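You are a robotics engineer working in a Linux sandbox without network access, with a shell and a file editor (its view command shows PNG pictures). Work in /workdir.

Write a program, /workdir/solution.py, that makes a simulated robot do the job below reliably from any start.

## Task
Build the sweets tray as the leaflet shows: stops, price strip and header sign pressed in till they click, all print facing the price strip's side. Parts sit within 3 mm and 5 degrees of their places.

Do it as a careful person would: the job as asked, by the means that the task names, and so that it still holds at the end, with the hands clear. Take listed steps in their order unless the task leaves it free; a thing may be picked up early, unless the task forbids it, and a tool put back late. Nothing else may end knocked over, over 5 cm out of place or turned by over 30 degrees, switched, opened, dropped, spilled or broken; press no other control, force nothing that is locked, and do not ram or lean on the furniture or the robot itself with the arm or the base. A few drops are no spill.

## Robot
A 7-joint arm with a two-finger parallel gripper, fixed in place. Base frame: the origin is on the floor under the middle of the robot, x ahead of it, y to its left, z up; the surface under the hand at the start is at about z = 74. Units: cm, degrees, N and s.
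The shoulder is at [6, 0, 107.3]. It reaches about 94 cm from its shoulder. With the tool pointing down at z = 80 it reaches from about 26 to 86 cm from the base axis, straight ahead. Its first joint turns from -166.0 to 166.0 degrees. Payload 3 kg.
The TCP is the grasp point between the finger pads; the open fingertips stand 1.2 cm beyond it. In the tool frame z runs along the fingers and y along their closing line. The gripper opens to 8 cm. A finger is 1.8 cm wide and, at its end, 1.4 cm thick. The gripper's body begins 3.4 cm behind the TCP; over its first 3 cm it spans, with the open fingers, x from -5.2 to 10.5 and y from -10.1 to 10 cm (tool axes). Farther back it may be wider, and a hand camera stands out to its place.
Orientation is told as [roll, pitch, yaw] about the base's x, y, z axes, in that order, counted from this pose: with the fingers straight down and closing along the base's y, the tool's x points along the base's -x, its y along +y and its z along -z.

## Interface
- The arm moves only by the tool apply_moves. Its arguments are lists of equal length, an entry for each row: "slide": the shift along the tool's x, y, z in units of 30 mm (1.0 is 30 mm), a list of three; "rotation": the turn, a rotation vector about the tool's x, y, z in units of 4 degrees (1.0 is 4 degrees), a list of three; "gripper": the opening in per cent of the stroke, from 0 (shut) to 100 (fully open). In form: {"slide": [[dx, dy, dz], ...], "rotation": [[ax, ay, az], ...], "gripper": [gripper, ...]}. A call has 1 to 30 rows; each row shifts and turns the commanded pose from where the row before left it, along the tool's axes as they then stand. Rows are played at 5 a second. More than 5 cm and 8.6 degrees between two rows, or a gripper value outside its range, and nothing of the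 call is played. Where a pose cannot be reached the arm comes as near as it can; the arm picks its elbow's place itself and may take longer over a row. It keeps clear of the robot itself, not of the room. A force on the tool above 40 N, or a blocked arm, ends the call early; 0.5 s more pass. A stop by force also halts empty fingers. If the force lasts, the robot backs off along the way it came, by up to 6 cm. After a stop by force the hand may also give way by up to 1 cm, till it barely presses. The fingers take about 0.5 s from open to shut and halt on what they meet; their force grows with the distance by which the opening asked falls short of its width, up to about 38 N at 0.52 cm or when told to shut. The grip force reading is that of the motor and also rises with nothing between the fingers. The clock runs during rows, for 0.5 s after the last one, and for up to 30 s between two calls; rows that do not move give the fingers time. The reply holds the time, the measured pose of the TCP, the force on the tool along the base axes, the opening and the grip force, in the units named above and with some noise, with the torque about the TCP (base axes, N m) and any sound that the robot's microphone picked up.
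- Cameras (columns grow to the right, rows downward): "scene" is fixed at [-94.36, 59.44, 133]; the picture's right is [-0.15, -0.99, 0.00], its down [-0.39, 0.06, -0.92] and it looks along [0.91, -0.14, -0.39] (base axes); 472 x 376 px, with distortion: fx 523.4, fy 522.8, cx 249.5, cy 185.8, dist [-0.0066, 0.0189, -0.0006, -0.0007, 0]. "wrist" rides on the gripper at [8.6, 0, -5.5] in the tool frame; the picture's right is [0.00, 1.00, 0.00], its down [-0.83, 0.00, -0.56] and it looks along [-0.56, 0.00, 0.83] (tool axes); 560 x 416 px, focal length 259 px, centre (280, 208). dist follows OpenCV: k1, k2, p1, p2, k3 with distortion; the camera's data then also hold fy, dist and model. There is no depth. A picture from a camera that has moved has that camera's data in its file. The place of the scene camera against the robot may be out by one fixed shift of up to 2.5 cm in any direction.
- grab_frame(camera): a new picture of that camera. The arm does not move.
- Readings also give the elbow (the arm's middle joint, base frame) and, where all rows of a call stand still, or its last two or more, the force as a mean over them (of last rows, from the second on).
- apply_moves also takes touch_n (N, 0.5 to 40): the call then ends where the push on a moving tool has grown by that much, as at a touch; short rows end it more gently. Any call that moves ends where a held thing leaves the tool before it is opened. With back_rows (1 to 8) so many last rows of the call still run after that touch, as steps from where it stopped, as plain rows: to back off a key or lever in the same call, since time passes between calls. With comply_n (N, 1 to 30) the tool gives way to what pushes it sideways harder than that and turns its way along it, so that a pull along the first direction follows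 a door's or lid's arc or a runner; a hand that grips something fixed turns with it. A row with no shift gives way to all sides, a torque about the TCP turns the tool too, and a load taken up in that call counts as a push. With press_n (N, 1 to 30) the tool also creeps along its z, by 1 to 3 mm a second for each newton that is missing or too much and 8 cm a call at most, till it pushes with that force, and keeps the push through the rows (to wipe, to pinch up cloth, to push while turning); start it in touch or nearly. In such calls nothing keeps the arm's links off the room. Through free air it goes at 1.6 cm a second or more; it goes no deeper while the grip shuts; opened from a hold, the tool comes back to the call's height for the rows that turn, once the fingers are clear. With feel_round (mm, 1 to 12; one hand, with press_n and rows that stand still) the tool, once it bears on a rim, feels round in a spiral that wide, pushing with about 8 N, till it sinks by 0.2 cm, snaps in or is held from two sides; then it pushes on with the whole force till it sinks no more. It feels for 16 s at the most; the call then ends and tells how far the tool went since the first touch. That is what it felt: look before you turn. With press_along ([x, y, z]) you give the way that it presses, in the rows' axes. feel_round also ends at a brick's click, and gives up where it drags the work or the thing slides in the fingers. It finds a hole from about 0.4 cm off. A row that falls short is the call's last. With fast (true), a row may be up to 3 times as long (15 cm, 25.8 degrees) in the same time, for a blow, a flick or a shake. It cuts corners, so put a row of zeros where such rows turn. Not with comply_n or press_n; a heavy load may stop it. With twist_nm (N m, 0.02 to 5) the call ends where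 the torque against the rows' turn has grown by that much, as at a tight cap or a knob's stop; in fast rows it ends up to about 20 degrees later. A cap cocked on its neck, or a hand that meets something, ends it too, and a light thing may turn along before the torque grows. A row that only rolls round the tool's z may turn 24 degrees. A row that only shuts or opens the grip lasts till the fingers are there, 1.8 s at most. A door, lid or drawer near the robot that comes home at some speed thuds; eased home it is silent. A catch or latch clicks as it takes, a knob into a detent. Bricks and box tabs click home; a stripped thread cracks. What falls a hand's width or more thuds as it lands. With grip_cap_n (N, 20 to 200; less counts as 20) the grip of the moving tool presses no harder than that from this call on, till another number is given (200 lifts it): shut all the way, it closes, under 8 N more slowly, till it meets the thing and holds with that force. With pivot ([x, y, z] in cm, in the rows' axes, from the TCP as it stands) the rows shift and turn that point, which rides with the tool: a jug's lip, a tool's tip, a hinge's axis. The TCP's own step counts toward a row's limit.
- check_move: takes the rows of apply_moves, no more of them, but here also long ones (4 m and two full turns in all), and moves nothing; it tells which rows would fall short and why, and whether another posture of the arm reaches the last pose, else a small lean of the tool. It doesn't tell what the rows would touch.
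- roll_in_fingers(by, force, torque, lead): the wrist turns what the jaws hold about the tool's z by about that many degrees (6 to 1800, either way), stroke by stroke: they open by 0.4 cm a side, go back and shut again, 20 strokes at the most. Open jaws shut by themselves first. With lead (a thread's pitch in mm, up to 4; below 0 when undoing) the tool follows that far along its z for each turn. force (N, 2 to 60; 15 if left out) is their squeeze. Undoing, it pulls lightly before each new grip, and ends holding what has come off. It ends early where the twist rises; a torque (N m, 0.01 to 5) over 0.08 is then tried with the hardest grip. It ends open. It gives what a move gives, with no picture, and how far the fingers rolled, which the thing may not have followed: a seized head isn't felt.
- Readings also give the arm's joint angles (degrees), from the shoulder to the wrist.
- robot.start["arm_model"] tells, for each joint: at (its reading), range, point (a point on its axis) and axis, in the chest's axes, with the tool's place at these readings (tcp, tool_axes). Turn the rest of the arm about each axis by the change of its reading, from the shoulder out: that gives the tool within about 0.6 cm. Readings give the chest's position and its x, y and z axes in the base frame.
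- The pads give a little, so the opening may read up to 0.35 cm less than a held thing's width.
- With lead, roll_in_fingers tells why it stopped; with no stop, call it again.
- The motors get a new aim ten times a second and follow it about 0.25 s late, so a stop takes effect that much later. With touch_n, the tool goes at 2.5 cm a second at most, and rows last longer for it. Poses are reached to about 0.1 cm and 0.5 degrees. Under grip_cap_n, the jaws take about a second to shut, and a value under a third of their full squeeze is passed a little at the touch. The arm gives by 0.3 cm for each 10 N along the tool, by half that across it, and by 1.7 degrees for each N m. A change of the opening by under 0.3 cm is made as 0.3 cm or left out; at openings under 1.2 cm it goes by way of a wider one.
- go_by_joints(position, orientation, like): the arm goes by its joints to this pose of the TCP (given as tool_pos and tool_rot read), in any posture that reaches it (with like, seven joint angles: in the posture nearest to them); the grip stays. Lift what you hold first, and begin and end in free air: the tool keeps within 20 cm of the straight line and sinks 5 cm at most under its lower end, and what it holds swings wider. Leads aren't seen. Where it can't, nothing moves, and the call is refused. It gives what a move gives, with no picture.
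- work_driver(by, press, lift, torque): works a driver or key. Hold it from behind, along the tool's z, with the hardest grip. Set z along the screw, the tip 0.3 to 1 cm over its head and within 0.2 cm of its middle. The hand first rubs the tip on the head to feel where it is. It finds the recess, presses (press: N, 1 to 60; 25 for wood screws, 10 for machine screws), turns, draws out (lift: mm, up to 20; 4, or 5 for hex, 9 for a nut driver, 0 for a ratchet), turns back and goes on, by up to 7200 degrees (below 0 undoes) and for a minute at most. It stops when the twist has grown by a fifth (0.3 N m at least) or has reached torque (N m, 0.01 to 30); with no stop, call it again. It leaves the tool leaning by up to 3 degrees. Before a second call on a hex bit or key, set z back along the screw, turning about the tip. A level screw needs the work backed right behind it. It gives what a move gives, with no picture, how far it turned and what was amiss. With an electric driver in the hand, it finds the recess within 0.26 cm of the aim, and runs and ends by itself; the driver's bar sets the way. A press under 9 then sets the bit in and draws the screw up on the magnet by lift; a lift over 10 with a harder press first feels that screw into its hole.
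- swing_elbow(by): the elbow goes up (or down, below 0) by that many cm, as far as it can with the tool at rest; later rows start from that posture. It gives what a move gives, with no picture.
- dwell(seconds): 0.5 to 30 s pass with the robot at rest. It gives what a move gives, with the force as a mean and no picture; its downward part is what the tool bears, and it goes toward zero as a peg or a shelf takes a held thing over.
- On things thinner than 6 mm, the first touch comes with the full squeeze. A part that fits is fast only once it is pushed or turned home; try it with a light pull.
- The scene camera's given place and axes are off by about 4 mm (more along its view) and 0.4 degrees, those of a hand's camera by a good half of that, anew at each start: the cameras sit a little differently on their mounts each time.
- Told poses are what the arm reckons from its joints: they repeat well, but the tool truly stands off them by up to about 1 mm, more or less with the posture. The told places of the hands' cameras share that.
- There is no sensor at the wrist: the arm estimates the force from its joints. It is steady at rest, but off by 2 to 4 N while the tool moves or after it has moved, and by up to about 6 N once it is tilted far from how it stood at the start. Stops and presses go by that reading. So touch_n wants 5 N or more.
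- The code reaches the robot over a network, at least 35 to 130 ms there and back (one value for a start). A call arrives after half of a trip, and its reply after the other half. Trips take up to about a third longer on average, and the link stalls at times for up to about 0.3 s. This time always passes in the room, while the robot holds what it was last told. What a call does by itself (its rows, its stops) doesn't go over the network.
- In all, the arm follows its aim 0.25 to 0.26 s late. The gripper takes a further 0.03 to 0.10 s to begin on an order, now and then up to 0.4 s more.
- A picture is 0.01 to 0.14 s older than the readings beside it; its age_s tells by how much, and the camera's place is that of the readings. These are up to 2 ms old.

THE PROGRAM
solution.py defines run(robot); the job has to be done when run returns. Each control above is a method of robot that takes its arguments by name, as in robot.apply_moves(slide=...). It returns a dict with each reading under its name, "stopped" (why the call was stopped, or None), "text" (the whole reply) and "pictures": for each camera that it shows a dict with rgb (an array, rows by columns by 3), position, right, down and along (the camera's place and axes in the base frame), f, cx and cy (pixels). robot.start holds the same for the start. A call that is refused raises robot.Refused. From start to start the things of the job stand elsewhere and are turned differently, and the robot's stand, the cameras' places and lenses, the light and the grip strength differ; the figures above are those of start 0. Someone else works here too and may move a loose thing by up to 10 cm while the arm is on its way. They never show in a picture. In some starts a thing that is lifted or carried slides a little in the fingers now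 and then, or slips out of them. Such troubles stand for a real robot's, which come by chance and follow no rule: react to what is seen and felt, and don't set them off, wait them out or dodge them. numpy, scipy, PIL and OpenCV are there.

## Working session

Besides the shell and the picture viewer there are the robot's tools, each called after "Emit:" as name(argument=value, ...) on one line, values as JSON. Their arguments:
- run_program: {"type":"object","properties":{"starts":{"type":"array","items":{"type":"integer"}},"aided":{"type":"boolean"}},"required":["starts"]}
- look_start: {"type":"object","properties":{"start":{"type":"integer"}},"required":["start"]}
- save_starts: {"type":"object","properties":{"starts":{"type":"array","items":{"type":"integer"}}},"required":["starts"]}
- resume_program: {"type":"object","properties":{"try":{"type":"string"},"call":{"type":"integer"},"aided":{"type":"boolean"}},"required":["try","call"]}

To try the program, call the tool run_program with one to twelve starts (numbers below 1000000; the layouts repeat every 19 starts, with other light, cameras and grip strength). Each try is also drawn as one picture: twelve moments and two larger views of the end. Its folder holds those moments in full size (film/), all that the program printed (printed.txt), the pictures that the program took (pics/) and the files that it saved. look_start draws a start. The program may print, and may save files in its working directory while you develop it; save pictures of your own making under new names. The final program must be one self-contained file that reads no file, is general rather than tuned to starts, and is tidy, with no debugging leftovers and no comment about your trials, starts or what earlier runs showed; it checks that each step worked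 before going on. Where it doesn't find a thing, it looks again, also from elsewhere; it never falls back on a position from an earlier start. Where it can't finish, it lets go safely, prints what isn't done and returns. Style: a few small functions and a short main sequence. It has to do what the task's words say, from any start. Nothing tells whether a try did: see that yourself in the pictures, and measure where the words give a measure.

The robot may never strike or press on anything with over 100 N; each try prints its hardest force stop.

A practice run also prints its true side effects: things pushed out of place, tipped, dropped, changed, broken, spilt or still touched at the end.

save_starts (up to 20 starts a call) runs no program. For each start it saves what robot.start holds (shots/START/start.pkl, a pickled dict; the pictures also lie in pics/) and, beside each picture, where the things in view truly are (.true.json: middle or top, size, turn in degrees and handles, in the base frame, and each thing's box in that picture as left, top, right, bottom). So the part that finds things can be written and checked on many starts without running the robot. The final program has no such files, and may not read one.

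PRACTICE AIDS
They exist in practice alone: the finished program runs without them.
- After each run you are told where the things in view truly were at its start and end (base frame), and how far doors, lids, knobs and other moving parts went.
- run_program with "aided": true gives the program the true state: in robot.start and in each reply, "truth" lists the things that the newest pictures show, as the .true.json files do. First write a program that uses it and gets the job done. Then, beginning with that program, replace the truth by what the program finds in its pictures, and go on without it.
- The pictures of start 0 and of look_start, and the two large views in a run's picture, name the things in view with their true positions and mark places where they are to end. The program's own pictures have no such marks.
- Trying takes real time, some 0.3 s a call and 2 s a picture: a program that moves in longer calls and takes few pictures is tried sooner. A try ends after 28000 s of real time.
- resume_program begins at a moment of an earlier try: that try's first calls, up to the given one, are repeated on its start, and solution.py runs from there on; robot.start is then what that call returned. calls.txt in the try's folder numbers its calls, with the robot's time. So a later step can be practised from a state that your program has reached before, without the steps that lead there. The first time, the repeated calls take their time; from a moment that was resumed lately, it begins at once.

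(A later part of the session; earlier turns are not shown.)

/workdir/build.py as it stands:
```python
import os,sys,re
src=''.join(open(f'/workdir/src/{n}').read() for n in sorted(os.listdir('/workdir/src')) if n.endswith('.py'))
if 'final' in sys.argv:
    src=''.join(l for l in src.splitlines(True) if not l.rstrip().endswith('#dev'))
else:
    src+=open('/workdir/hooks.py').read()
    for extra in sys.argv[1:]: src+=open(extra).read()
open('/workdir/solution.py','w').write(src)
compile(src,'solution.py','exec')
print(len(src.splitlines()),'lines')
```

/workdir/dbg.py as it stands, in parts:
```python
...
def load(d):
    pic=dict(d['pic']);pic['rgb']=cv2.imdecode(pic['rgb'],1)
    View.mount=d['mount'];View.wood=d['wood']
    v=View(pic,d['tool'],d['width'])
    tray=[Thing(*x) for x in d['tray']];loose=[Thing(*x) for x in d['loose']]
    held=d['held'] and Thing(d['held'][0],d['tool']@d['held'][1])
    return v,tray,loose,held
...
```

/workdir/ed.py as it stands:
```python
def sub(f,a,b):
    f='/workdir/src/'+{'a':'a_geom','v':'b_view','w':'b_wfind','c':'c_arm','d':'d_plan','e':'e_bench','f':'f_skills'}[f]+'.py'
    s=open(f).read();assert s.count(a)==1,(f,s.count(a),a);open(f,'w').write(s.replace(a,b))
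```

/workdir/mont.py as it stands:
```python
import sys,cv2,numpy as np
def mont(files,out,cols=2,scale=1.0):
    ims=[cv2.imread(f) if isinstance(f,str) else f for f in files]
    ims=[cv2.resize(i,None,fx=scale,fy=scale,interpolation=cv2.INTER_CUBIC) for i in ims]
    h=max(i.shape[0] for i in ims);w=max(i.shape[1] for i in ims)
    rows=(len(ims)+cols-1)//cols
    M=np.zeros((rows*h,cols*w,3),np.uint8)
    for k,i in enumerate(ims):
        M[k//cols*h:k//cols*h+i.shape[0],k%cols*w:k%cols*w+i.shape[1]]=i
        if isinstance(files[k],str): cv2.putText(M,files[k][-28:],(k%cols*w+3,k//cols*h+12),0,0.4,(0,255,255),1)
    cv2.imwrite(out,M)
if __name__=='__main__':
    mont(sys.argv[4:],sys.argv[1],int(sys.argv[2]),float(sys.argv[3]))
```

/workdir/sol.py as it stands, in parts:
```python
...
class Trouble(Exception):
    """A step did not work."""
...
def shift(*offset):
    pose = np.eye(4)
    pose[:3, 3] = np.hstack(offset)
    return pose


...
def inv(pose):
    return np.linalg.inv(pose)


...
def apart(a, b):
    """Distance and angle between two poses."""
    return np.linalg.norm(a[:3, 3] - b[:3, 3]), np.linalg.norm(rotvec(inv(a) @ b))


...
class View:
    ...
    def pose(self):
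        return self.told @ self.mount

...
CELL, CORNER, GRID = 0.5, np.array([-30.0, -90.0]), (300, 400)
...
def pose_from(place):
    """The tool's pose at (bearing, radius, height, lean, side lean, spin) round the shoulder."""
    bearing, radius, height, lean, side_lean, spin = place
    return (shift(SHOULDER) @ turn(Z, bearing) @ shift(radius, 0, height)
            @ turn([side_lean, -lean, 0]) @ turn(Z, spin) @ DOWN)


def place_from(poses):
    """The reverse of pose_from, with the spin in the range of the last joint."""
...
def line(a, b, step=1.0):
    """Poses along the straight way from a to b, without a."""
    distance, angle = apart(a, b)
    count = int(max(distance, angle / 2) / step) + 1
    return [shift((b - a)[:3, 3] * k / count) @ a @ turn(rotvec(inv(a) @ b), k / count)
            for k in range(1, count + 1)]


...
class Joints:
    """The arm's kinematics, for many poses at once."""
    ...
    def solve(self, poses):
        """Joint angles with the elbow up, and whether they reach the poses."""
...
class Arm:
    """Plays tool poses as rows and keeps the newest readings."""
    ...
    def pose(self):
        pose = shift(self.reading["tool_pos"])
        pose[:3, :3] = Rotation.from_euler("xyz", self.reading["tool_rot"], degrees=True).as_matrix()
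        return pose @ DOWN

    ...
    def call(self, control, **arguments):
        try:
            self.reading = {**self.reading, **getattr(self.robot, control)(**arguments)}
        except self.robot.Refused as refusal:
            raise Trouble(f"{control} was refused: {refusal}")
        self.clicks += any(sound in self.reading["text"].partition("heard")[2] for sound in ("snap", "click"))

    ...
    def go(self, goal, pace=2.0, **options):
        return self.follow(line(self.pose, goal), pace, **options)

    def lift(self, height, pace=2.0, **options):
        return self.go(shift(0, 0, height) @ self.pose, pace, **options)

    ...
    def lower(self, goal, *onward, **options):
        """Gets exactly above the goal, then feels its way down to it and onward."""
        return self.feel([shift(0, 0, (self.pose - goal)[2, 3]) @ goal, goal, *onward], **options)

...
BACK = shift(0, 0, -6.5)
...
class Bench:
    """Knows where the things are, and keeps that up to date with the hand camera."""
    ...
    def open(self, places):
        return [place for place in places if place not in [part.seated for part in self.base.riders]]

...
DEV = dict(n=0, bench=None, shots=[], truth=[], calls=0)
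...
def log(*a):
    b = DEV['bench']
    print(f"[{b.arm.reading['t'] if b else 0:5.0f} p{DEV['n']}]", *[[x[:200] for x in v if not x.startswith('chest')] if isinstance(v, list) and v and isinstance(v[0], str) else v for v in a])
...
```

View /workdir/runs/020_start1912/film.png

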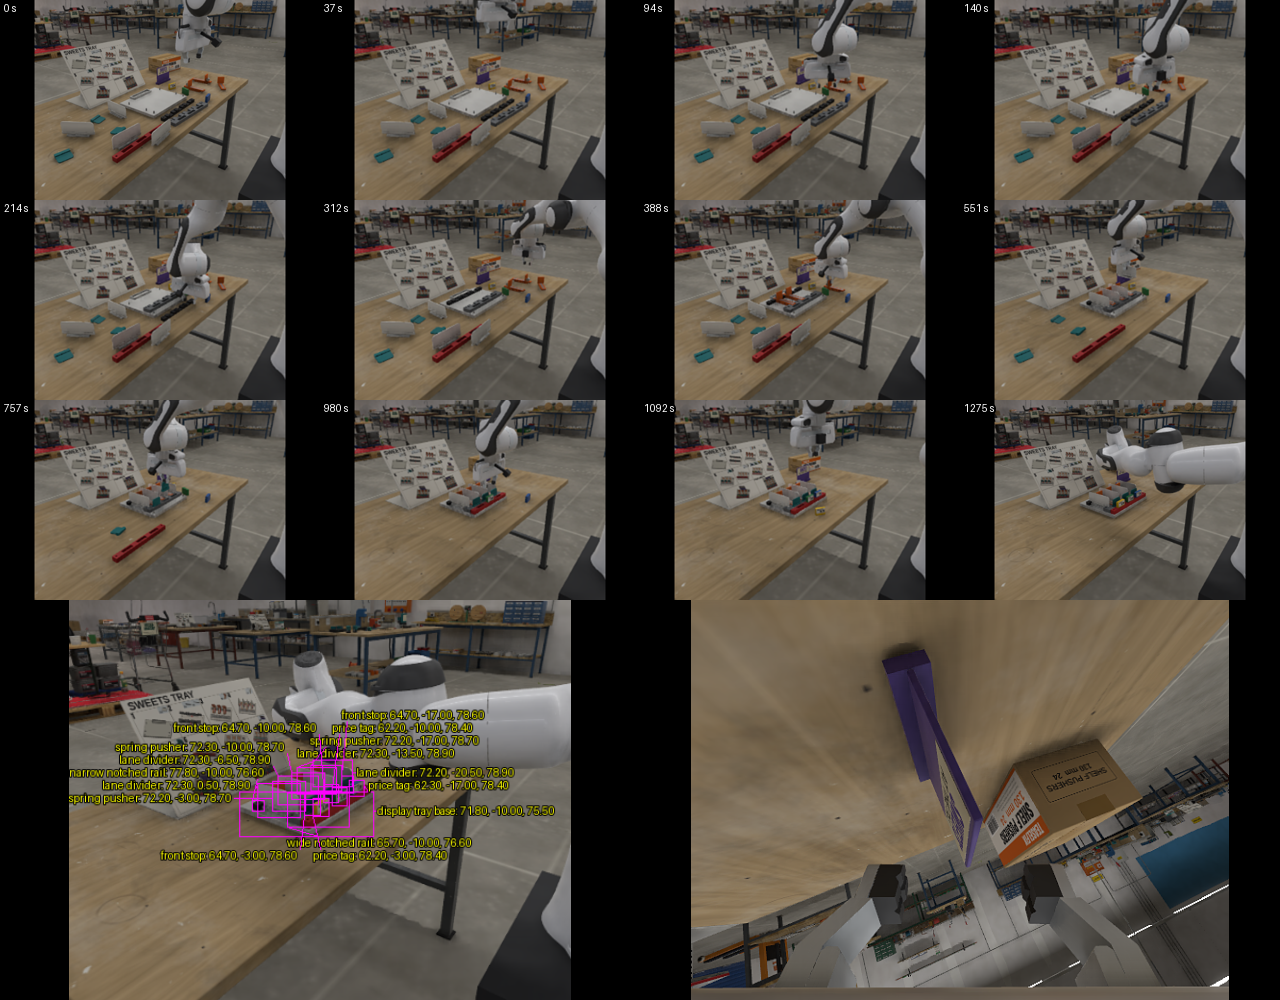

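```bash
cd /workdir && awk '$1>=560 && $1<=600' runs/020_start1912/calls.txt | tr '\n' ';'; echo; grep -c swing runs/020_start19*/calls.txt | tr '\n' ' '; cat runs/020_start1912/pics/635_wrist.json | head -c 600; echo; python - <<'E'
import json,glob,numpy as np
from dv import *
for f in sorted(glob.glob('runs/020_start1912/pics/*_wrist.json'))[-26:]:
    j=json.load(open(f))
    cam=shift(j['position']);cam[:3,:3]=Rotation.from_matrix(np.c_[j['right'],j['down'],j['along']]).as_matrix()
    m=shift(8.6,0,-5.5);m[:3,:3]=Rotation.from_matrix(np.c_[[0,1,0],[-.83,0,-.56],[-.56,0,.83]]).as_matrix()
    tool=cam@inv(m)
    print(f[-14:-11],tool[:3,3].round(1),place_from(tool).round(1))
E
```

```text
560 1128.5 s swing_elbow;561 1128.6 s grab_frame;562 1139.4 s apply_moves;563 1141.1 s apply_moves;564 1142.6 s swing_elbow;565 1142.8 s grab_frame;566 1147.1 s apply_moves;567 1147.4 s grab_frame;568 1148.9 s apply_moves;569 1150.8 s apply_moves;570 1152.3 s apply_moves;571 1154.5 s apply_moves;572 1156.0 s apply_moves;573 1157.2 s swing_elbow;574 1157.4 s grab_frame;575 1161.0 s apply_moves;576 1161.3 s grab_frame;577 1165.5 s apply_moves;578 1166.9 s apply_moves;579 1168.2 s apply_moves;580 1170.3 s apply_moves;581 1170.5 s grab_frame;582 1173.9 s apply_moves;583 1177.6 s apply_moves;584 1178.7 s apply_moves;585 1179.8 s swing_elbow;586 1180.0 s grab_frame;587 1180.9 s apply_moves;588 1181.0 s grab_frame;589 1189.0 s apply_moves;590 1190.0 s swing_elbow;591 1190.2 s grab_frame;592 1192.3 s apply_moves;593 1192.5 s grab_frame;594 1200.4 s apply_moves;595 1201.5 s swing_elbow;596 1201.7 s grab_frame;597 1204.0 s apply_moves;598 1204.2 s grab_frame;599 1212.0 s apply_moves;600 1213.3 s apply_moves;
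runs/020_start1901/calls.txt:64 runs/020_start1902/calls.txt:36 runs/020_start1903/calls.txt:39 runs/020_start1904/calls.txt:51 runs/020_start1905/calls.txt:41 runs/020_start1906/calls.txt:44 runs/020_start1907/calls.txt:37 runs/020_start1908/calls.txt:31 runs/020_start1909/calls.txt:41 runs/020_start1910/calls.txt:34 runs/020_start1911/calls.txt:51 runs/020_start1912/calls.txt:66 
606 [52.  -6.3 88.8] [-7.8 46.4 88.8  0.2 -0.1 -0.4]
609 [51.9 -6.4 88.8] [-7.9 46.3 88.8 -0.3  0.4 80.2]
612 [51.8 -6.4 88.9] [ -8.   46.3  88.9   0.1   0.1 170.1]
616 [53.8 -6.8 83.8] [ -8.1  48.3  83.8   0.2  -0.1 -26.2]
618 [54.  -6.8 77.3] [ -8.   48.5  77.3   0.2  -0.1 -26.2]
626 [62.3 -3.2 86.1] [-3.2 56.4 86.1  0.1  0.1  3.1]
628 [62.4 -3.1 82.3] [-3.2 56.5 82.3 -0.2 -0.2  3.1]
633 [62.4 -3.1 86.4] [-3.1 56.5 86.4 -0.2 -0.1  3.1]
638 [ 84.1 -32.   89.2] [-22.2  84.4  89.2  25.6  -6.9 107. ]
640 [ 84.1 -32.   89.2] [-22.2  84.4  89.2  25.6  -6.9 107. ]
643 [ 84.8 -30.4  89.3] [-21.1  84.5  89.3  25.9  -7.9 -73.1]
645 [ 85.1 -30.7  88.5] [-21.2  84.9  88.5  25.6  -8.3 -72.9]
648 [ 84.8 -30.3  89.2] [-21.1  84.5  89.2  26.   -7.7 107.2]
650 [ 85.2 -30.5  88.1] [-21.1  84.8  88.1  25.5  -7.7 106.7]
655 [ 84.2 -32.3  89.2] [-22.5  84.6  89.2  26.4  -7.5 -68.8]
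657 [ 84.2 -32.3  89.2] [-22.5  84.6  89.2  26.4  -7.5 -68.8]
660 [ 85.2 -28.8  88.5] [-20.   84.2  88.5  29.2 -24.3 102.8]
662 [ 86.2 -30.8  85.3] [-21.   85.9  85.3  29.6 -23.8 103.7]
668 [ 85.  -31.2  88.6] [-21.5  84.9  88.6  29.8 -23.6 104.2]
670 [ 85.6 -32.2  87. ] [-22.   85.9  87.   30.1 -22.9 104.5]
673 [ 85.3 -27.7  87.7] [-19.3  84.   87.7  31.1 -36.7 130.5]
675 [ 86.4 -30.8  84.7] [-21.   86.1  84.7  32.1 -35.1 132.1]
681 [ 84.1 -32.4  89.2] [-22.5  84.5  89.2  26.1  -7.7 109.3]
683 [ 84.1 -32.3  89.2] [-22.5  84.5  89.2  26.1  -7.7 109.3]
686 [ 85.  -31.2  88.6] [-21.5  85.   88.6  29.6 -23.9 -76. ]
688 [ 85.5 -32.4  87.1] [-22.2  85.8  87.1  30.4 -23.8 -75.3]cat: runs/020_start1912/pics/635_wrist.json: No such file or directory
```

```bash
cd /workdir && cat > x_probe.py <<'E'
def _run(robot):
    arm = Arm(robot)
    arm.call("dwell", seconds=0.5)
    def show(tag):
        r = arm.reading
        print(tag, r['tool_pos'], r['tool_rot'], r['joint angles'], r['elbow'], [l for l in r['text'].split('\n')[12:] if not l.startswith('chest')])
    show('start')
    print(list(robot.start))
    arm.opening = arm.width
    here = arm.pose
    goal = here @ inv(BACK)
    rows = [inv(a) @ b for a, b in zip([here] + line(here, goal), line(here, goal))]
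    print(robot.check_move(slide=[(r[:3, 3] / 3).tolist() for r in rows], rotation=[[0, 0, 0]] * len(rows), gripper=[40] * len(rows))['text'])
    arm.call("swing_elbow", by=20); show('swing')
    arm.lower(here, goal); show('lower')
    arm.go(here); show('back')
    arm.go(goal, 1); show('go')
    arm.go(here); show('back')
    arm.go(shift(-15, 6, 8) @ here); show('in')
    arm.call("swing_elbow", by=20); show('swing')
    arm.call("swing_elbow", by=20); show('swing')
    arm.go(here); show('back')
    arm.lower(here, goal); show('lower')
E
python build.py x_probe.py
```

```text
1783 lines
```

Emit:
resume_program(try="020_start1912", call=565, aided=true)

```text
start 1912: the program ran to its end; ended at 1170 s after 12 calls; force stops 0; side effects: none; picture: runs/021_start1912/film.png
truly, at the start (base frame, cm): display tray base middle [71.8, -10.0, 75.5], turned -90.0 degrees; narrow notched rail middle [56.8, -10.0, 74.8], turned -90.0 degrees; wide notched rail middle [50.7, -9.5, 74.8], turned -94.0 degrees; lane divider middle [56.9, 23.2, 77.1], turned -4.0 degrees; lane divider middle [76.3, 10.9, 77.1], turned -94.0 degrees; lane divider middle [48.6, 13.8, 77.1], turned -174.0 degrees; lane divider middle [75.7, 30.7, 77.1], turned 122.0 degrees; spring pusher middle [64.0, -36.6, 76.9], turned -90.0 degrees; price tag middle [75.4, -30.6, 75.8], turned -106.0 degrees; spring pusher middle [67.2, -51.2, 76.9], turned 94.0 degrees; price tag middle [64.8, -28.2, 75.8], turned -18.0 degrees; spring pusher middle [53.1, -50.0, 76.9], turned -144.0 degrees; price tag middle [50.6, -27.2, 75.8], turned 98.0 degrees; front stop middle [68.4, 41.1, 74.5], turned -101.0 degrees; front stop middle [79.6, 18.7, 74.5], turned -77.0 degrees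; front stop middle [65.9, 19.9, 74.5], turned 103.0 degrees
truly, at the end (base frame, cm): display tray base middle [71.8, -10.0, 75.5], turned -90.0 degrees; narrow notched rail middle [77.8, -10.0, 76.6], turned -90.0 degrees; wide notched rail middle [65.7, -10.0, 76.6], turned -90.0 degrees; lane divider middle [72.3, -6.5, 78.9], turned -90.0 degrees; lane divider middle [72.3, -13.5, 78.9], turned 90.0 degrees; lane divider middle [72.2, -20.5, 78.9], turned -90.0 degrees; lane divider middle [72.3, 0.5, 78.9], turned -90.0 degrees; spring pusher middle [72.2, -17.0, 78.7], turned -90.0 degrees; price tag middle [53.9, -6.6, 75.8], turned -124.0 degrees; spring pusher middle [72.2, -3.0, 78.7], turned -90.0 degrees; price tag middle [62.2, -10.0, 78.4], turned -90.0 degrees; spring pusher middle [72.3, -10.0, 78.7], turned -90.0 degrees; front stop middle [64.7, -3.0, 78.6], turned -90.0 degrees; price strip middle [62.2, -10.0, 76.7], turned -90.0 degrees; header sign middle [86.9, -37.1, 79.2], turned -91.0 degrees
```

```bash
cd /workdir && grep -v '^ *$' runs/021_start1912/printed.txt | cut -c1-400; head -5 runs/020_start1912/calls.txt; python - <<'E'
import json
print(open('/workdir/runs/020_start1912/pics/638_wrist.json').read()[:700])
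E
```

```text
start [53.78, -6.66, 83.71] [0.0, 0.0, -34.2] [-144.9, -19.5, 140.4, 139.6, 27.1, 27.8, 7.0] [22.59, 5.19, 135.0] []
['stopped', 'text', 't', 'tool_pos', 'tool_rot', 'contact_force', 'moment', 'width', 'grip_force', 'joint angles', 'elbow', 'chest position', 'chest axes', 'taken', 'truth', 'pictures', 'arm_model']
every row is in reach
swing [53.83, -6.68, 83.76] [0.0, 0.0, -34.2] [-160.5, -16.2, 154.6, 140.3, 15.9, 25.9, 14.9] [22.31, 2.01, 135.61] []
lower [53.74, -6.61, 77.3] [0.0, 0.0, -34.2] [-143.6, -33.0, 142.5, 135.4, 49.5, 25.8, -8.6] [27.2, 9.4, 130.19] []
back [53.83, -6.71, 83.7] [0.0, 0.0, -34.2] [-130.5, -25.9, 127.0, 138.2, 40.9, 32.3, -2.5] [22.89, 9.59, 133.5] []
go [53.75, -6.66, 77.19] [0.0, 0.0, -34.2] [-136.8, -36.9, 136.2, 134.3, 56.9, 29.7, -13.3] [27.2, 12.1, 129.0] []
back [53.74, -6.63, 83.75] [0.0, 0.0, -34.2] [-125.9, -28.9, 122.7, 137.8, 45.8, 34.5, -5.7] [22.89, 11.51, 132.79] []
in [38.87, -0.66, 91.71] [0.1, 0.0, -34.2] [-51.0, -35.9, 59.1, 165.1, 45.3, 45.1, 1.2] [2.01, 16.2, 135.39] []
swing [38.84, -0.69, 91.73] [0.0, 0.1, -34.2] [-29.5, -25.3, 33.8, 167.3, 23.6, 36.6, 16.5] [1.91, 7.61, 138.79] []
swing [38.84, -0.67, 91.74] [0.0, 0.1, -34.2] [-19.2, -23.3, 21.5, 167.8, 14.8, 35.0, 22.7] [1.9, 4.71, 139.4] []
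back [53.77, -6.67, 83.76] [0.0, 0.0, -34.2] [-26.8, 15.2, 17.4, 140.6, -10.5, 25.3, 33.8] [21.31, -4.9, 135.69] []
lower [53.78, -6.71, 77.25] [0.0, 0.0, -34.2] [-22.2, 25.6, 11.4, 138.4, -16.8, 17.2, 38.5] [26.01, -6.41, 132.3] []
[    0 p0] real time 20 cpu 1
1 6.8 s apply_moves
2 9.2 s apply_moves
3 9.4 s grab_frame
4 11.5 s apply_moves
5 11.6 s grab_frame
{"position": [81.01, -38.74, 96.19], "right": [-0.9248, 0.037, -0.3789], "down": [-0.0864, 0.9489, 0.3035], "along": [0.3708, 0.3134, -0.8743], "f": 258.7, "cx": 280.0, "cy": 208.0, "age_s": 0.049}
```

```bash
cd /workdir && python - <<'E'
from ed import sub
sub('c', '''    def raise_elbow(self):
        """Undoes the sideways drift of the elbow."""
        if abs(self.reading["joint angles"][2]) > 15:
            self.call("swing_elbow", by=20)
''', '''    @property
    def twist(self):
        """How far the upper arm is rolled out of the posture that the plans count on."""
        return abs(self.reading["joint angles"][2])

    def raise_elbow(self):
        """Undoes the sideways drift of the elbow."""
        for _ in range(3):
            if self.twist > 15:
                self.call("swing_elbow", by=20)

    def take_posture(self, angles):
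        """Changes to the posture nearest to these joint angles. The hand needs free air all round."""
        self.call("go_by_joints", position=self.reading["tool_pos"], orientation=self.reading["tool_rot"],
                  like=angles.tolist())
''')
sub('e', '''    def travel(self, goal):
        """Brings the hand to the goal, or as low over it as is safe."""
''', '''    def head_for(self, goal):
        """Moves the hand along a free way to the goal, or as low over it as is safe. Tells whether it got there."""
''')
sub('e', '''                raise Trouble("the arm was stopped on its way")
        self.arm.raise_elbow()
        if np.greater(apart(self.arm.pose, down[-1]), (1.0, 3)).any():
            raise Trouble("the arm did not get to its pose")
''', '''                raise Trouble(f"the arm was stopped on its way ({self.arm.reading['stopped']})")
        twist = self.arm.twist  #dev
        self.arm.raise_elbow()
        if self.arm.twist > 25 or twist > 50: log('  twist', twist, self.arm.reading['joint angles'])  #dev
        return np.less(apart(self.arm.pose, down[-1]), (1.0, 3)).all()

    def travel(self, goal):
        """Heads for the goal. If the shoulder has turned over, an empty hand first goes up to set that right."""
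        arrived = self.head_for(goal)
        if self.arm.twist > 60 and not self.held:
            bearing, *_, spin = place_from(goal)
            self.head_for(pose_from([bearing, 56, 108, 0, 0, spin]))
            self.arm.take_posture(self.planner.joints.solve(self.arm.pose[None])[0][0])
            log('UNTWIST', self.arm.reading['joint angles'], self.arm.reading['text'].split('\\n')[12:])  #dev
            arrived = self.head_for(goal)
        if not arrived:
            raise Trouble("the arm did not get to its pose")
''')
sub('f', 'raise Trouble(f"the {thing.name} has shifted")', 'raise Trouble(f"the fingers are not round the {thing.name}")')
E
cat > x_probe.py <<'E'
def _run(robot):
    bench = Bench(robot); DEV['bench'] = bench
    arm = bench.arm
    bench.table = np.ones(GRID, bool)
    def show(tag):
        r = arm.reading
        print(tag, r['t'], r['tool_pos'], r['tool_rot'], r['joint angles'], r['elbow'], [l for l in r['text'].split('\n')[12:] if not l.startswith('chest')])
    show('start')
    arm.lift(15)
    bench.travel(pose_from([-22, 70, 100, 10, 0, 107])); show('far')
E
python build.py x_probe.py; python - <<'E'
from dv import *
import pickle
J=Joints(pickle.load(open('/workdir/shots/0/start.pkl','rb')))
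for r,z in ((36,112),(50,108),(56,108),(58,110),(40,85),(34,96),(45,102)):
    print(r,z,J.solve(pose_from([0,r,z,0,0,0])[None])[0].round())
E
```

```text
1794 lines
36 112 [[ -0. -36.  -0. 145.   0.  70.  -0.]]
50 108 [[ -0.  -9.  -0. 127.   0.  62.  -0.]]
56 108 [[ -0.   2.  -0. 115.   0.  63.  -0.]]
58 110 [[ -0.   4.  -0. 109.   0.  67.  -0.]]
40 85 [[ -0.   2.  -0. 156.   0.  21.  -0.]]
34 96 [[ -0. -27.  -0. 164.   0.  43.  -0.]]
45 102 [[ -0. -13.  -0. 141.   0.  52.  -0.]]
```

Emit:
resume_program(try="020_start1912", call=565, aided=true)

```text
start 1912: the program ran to its end; ended at 1172 s after 13 calls; force stops 0; side effects: none; picture: runs/022_start1912/film.png
truly, at the start (base frame, cm): display tray base middle [71.8, -10.0, 75.5], turned -90.0 degrees; narrow notched rail middle [56.8, -10.0, 74.8], turned -90.0 degrees; wide notched rail middle [50.7, -9.5, 74.8], turned -94.0 degrees; lane divider middle [56.9, 23.2, 77.1], turned -4.0 degrees; lane divider middle [76.3, 10.9, 77.1], turned -94.0 degrees; lane divider middle [48.6, 13.8, 77.1], turned -174.0 degrees; lane divider middle [75.7, 30.7, 77.1], turned 122.0 degrees; spring pusher middle [64.0, -36.6, 76.9], turned -90.0 degrees; price tag middle [75.4, -30.6, 75.8], turned -106.0 degrees; spring pusher middle [67.2, -51.2, 76.9], turned 94.0 degrees; price tag middle [64.8, -28.2, 75.8], turned -18.0 degrees; spring pusher middle [53.1, -50.0, 76.9], turned -144.0 degrees; price tag middle [50.6, -27.2, 75.8], turned 98.0 degrees; front stop middle [68.4, 41.1, 74.5], turned -101.0 degrees; front stop middle [79.6, 18.7, 74.5], turned -77.0 degrees; front stop middle [65.9, 19.9, 74.5], turned 103.0 degrees
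truly, at the end (base frame, cm): display tray base middle [71.8, -10.0, 75.5], turned -90.0 degrees; narrow notched rail middle [77.8, -10.0, 76.6], turned -90.0 degrees; wide notched rail middle [65.7, -10.0, 76.6], turned -90.0 degrees; lane divider middle [72.3, -6.5, 78.9], turned -90.0 degrees; lane divider middle [72.3, -13.5, 78.9], turned 90.0 degrees; lane divider middle [72.2, -20.5, 78.9], turned -90.0 degrees; lane divider middle [72.3, 0.5, 78.9], turned -90.0 degrees; spring pusher middle [72.2, -17.0, 78.7], turned -90.0 degrees; price tag middle [53.9, -6.6, 75.8], turned -124.0 degrees; spring pusher middle [72.2, -3.0, 78.7], turned -90.0 degrees; price tag middle [62.2, -10.0, 78.4], turned -90.0 degrees; spring pusher middle [72.3, -10.0, 78.7], turned -90.0 degrees; price tag middle [62.3, -17.0, 78.4], turned -90.0 degrees; front stop middle [64.7, -3.0, 78.6], turned -90.0 degrees; front stop middle [64.7, -10.0, 78.6], turned -90.0 degrees; front stop middle [64.7, -17.0, 78.6], turned -90.0 degrees
```

```bash
cd /workdir && grep -v '^ *$' runs/022_start1912/printed.txt | cut -c1-400; tail -14 runs/022_start1912/calls.txt | tr '\n' ';'
```

```text
start 1142.8 [53.77, -6.67, 83.72] [0.0, 0.0, -34.2] [-144.9, -19.5, 140.4, 139.6, 27.0, 27.8, 7.0] [22.5, 5.2, 135.0] []
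[ 1150 p0] travel [-22.  70. 100.  10.   0. 107.] top 26.0 end 0.0
[ 1158 p0]   twist 121.6 [-162.8, -34.3, 132.9, 95.6, 31.0, 53.1, -124.8]
[ 1158 p0] travel [-22.  56. 108.  -0.   0. 107.] top 34.0 end 0.0
[ 1165 p0]   twist 95.4 [-127.5, -7.2, 103.2, 115.0, 8.0, 63.5, -112.6]
[ 1169 p0] UNTWIST [-23.1, 1.7, 1.1, 115.3, 0.0, 62.9, -106.7] []
[ 1169 p0] travel [-22.  70. 100.  10.   0. 107.] top 33.9 end 0.0
far 1172.3 [70.95, -26.31, 100.05] [-9.8, 3.0, 84.6] [-22.8, 25.1, 0.9, 97.2, -0.6, 47.5, -106.6] [25.3, -8.02, 132.4] []
[ 1172 p0] real time 25 cpu 5
565 1142.8 s grab_frame;566 1150.3 s apply_moves;567 1154.8 s apply_moves;568 1156.0 s swing_elbow;569 1156.9 s swing_elbow;570 1157.9 s swing_elbow;571 1159.8 s apply_moves;572 1161.8 s apply_moves;573 1162.9 s swing_elbow;574 1163.8 s swing_elbow;575 1164.8 s swing_elbow;576 1168.6 s go_by_joints;577 1170.4 s apply_moves;578 1172.3 s apply_moves;
```

View /workdir/runs/022_start1912/film.png

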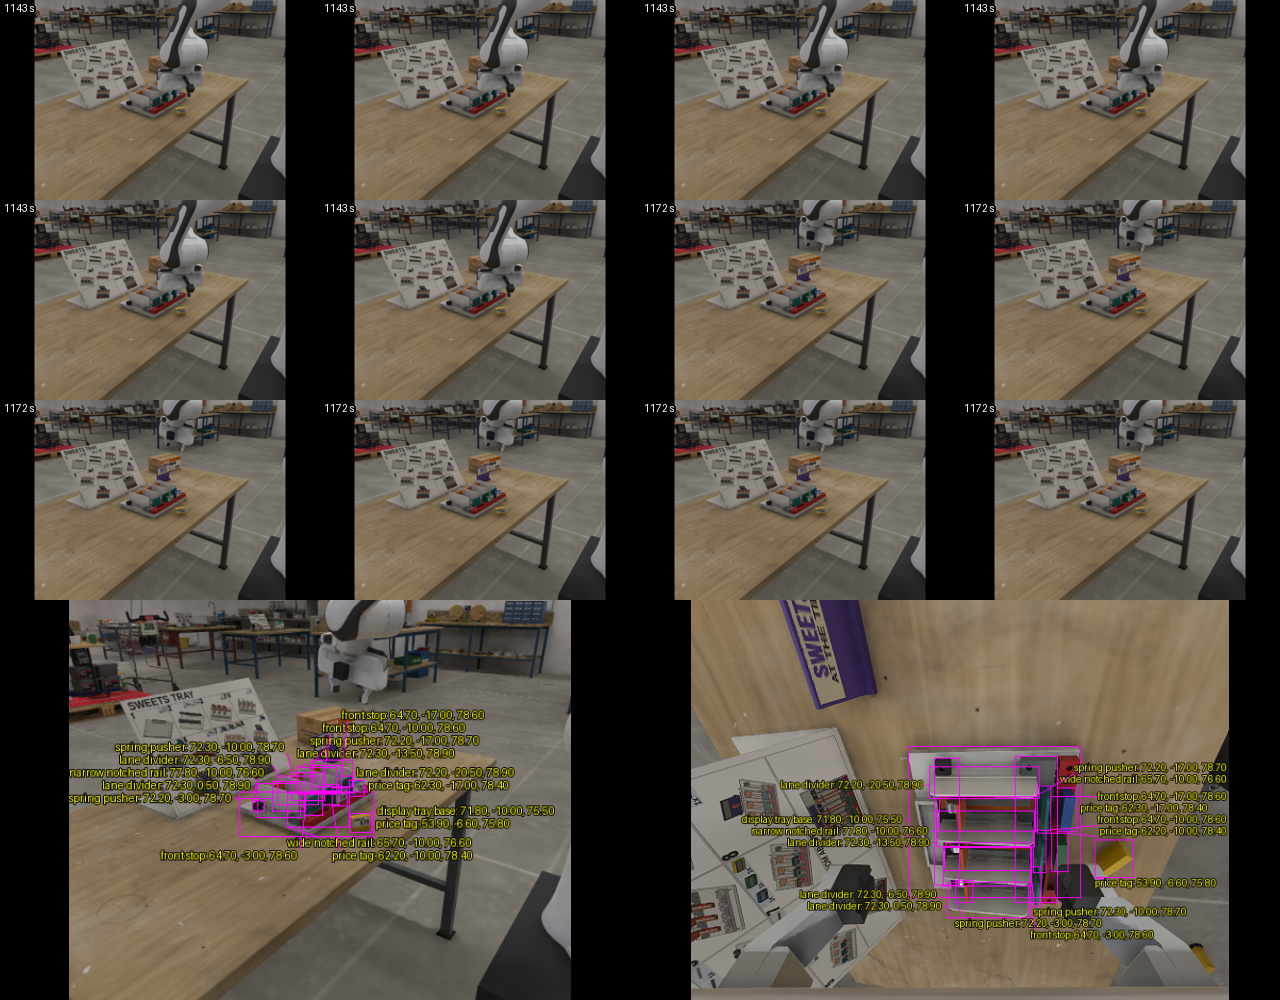

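```bash
cd /workdir && python build.py && cat > ov.sh <<'E'
for d in runs/$1_*; do echo "== ${d#*start} $(grep -c twist $d/printed.txt)tw"; grep -hE "Trying|SLID|Stopped|built|no click|feel round|DRAG|Traceback|UNTWIST|in recover" $d/printed.txt | cut -c1-${2:-130}; done
E
```

```text
1784 lines
```

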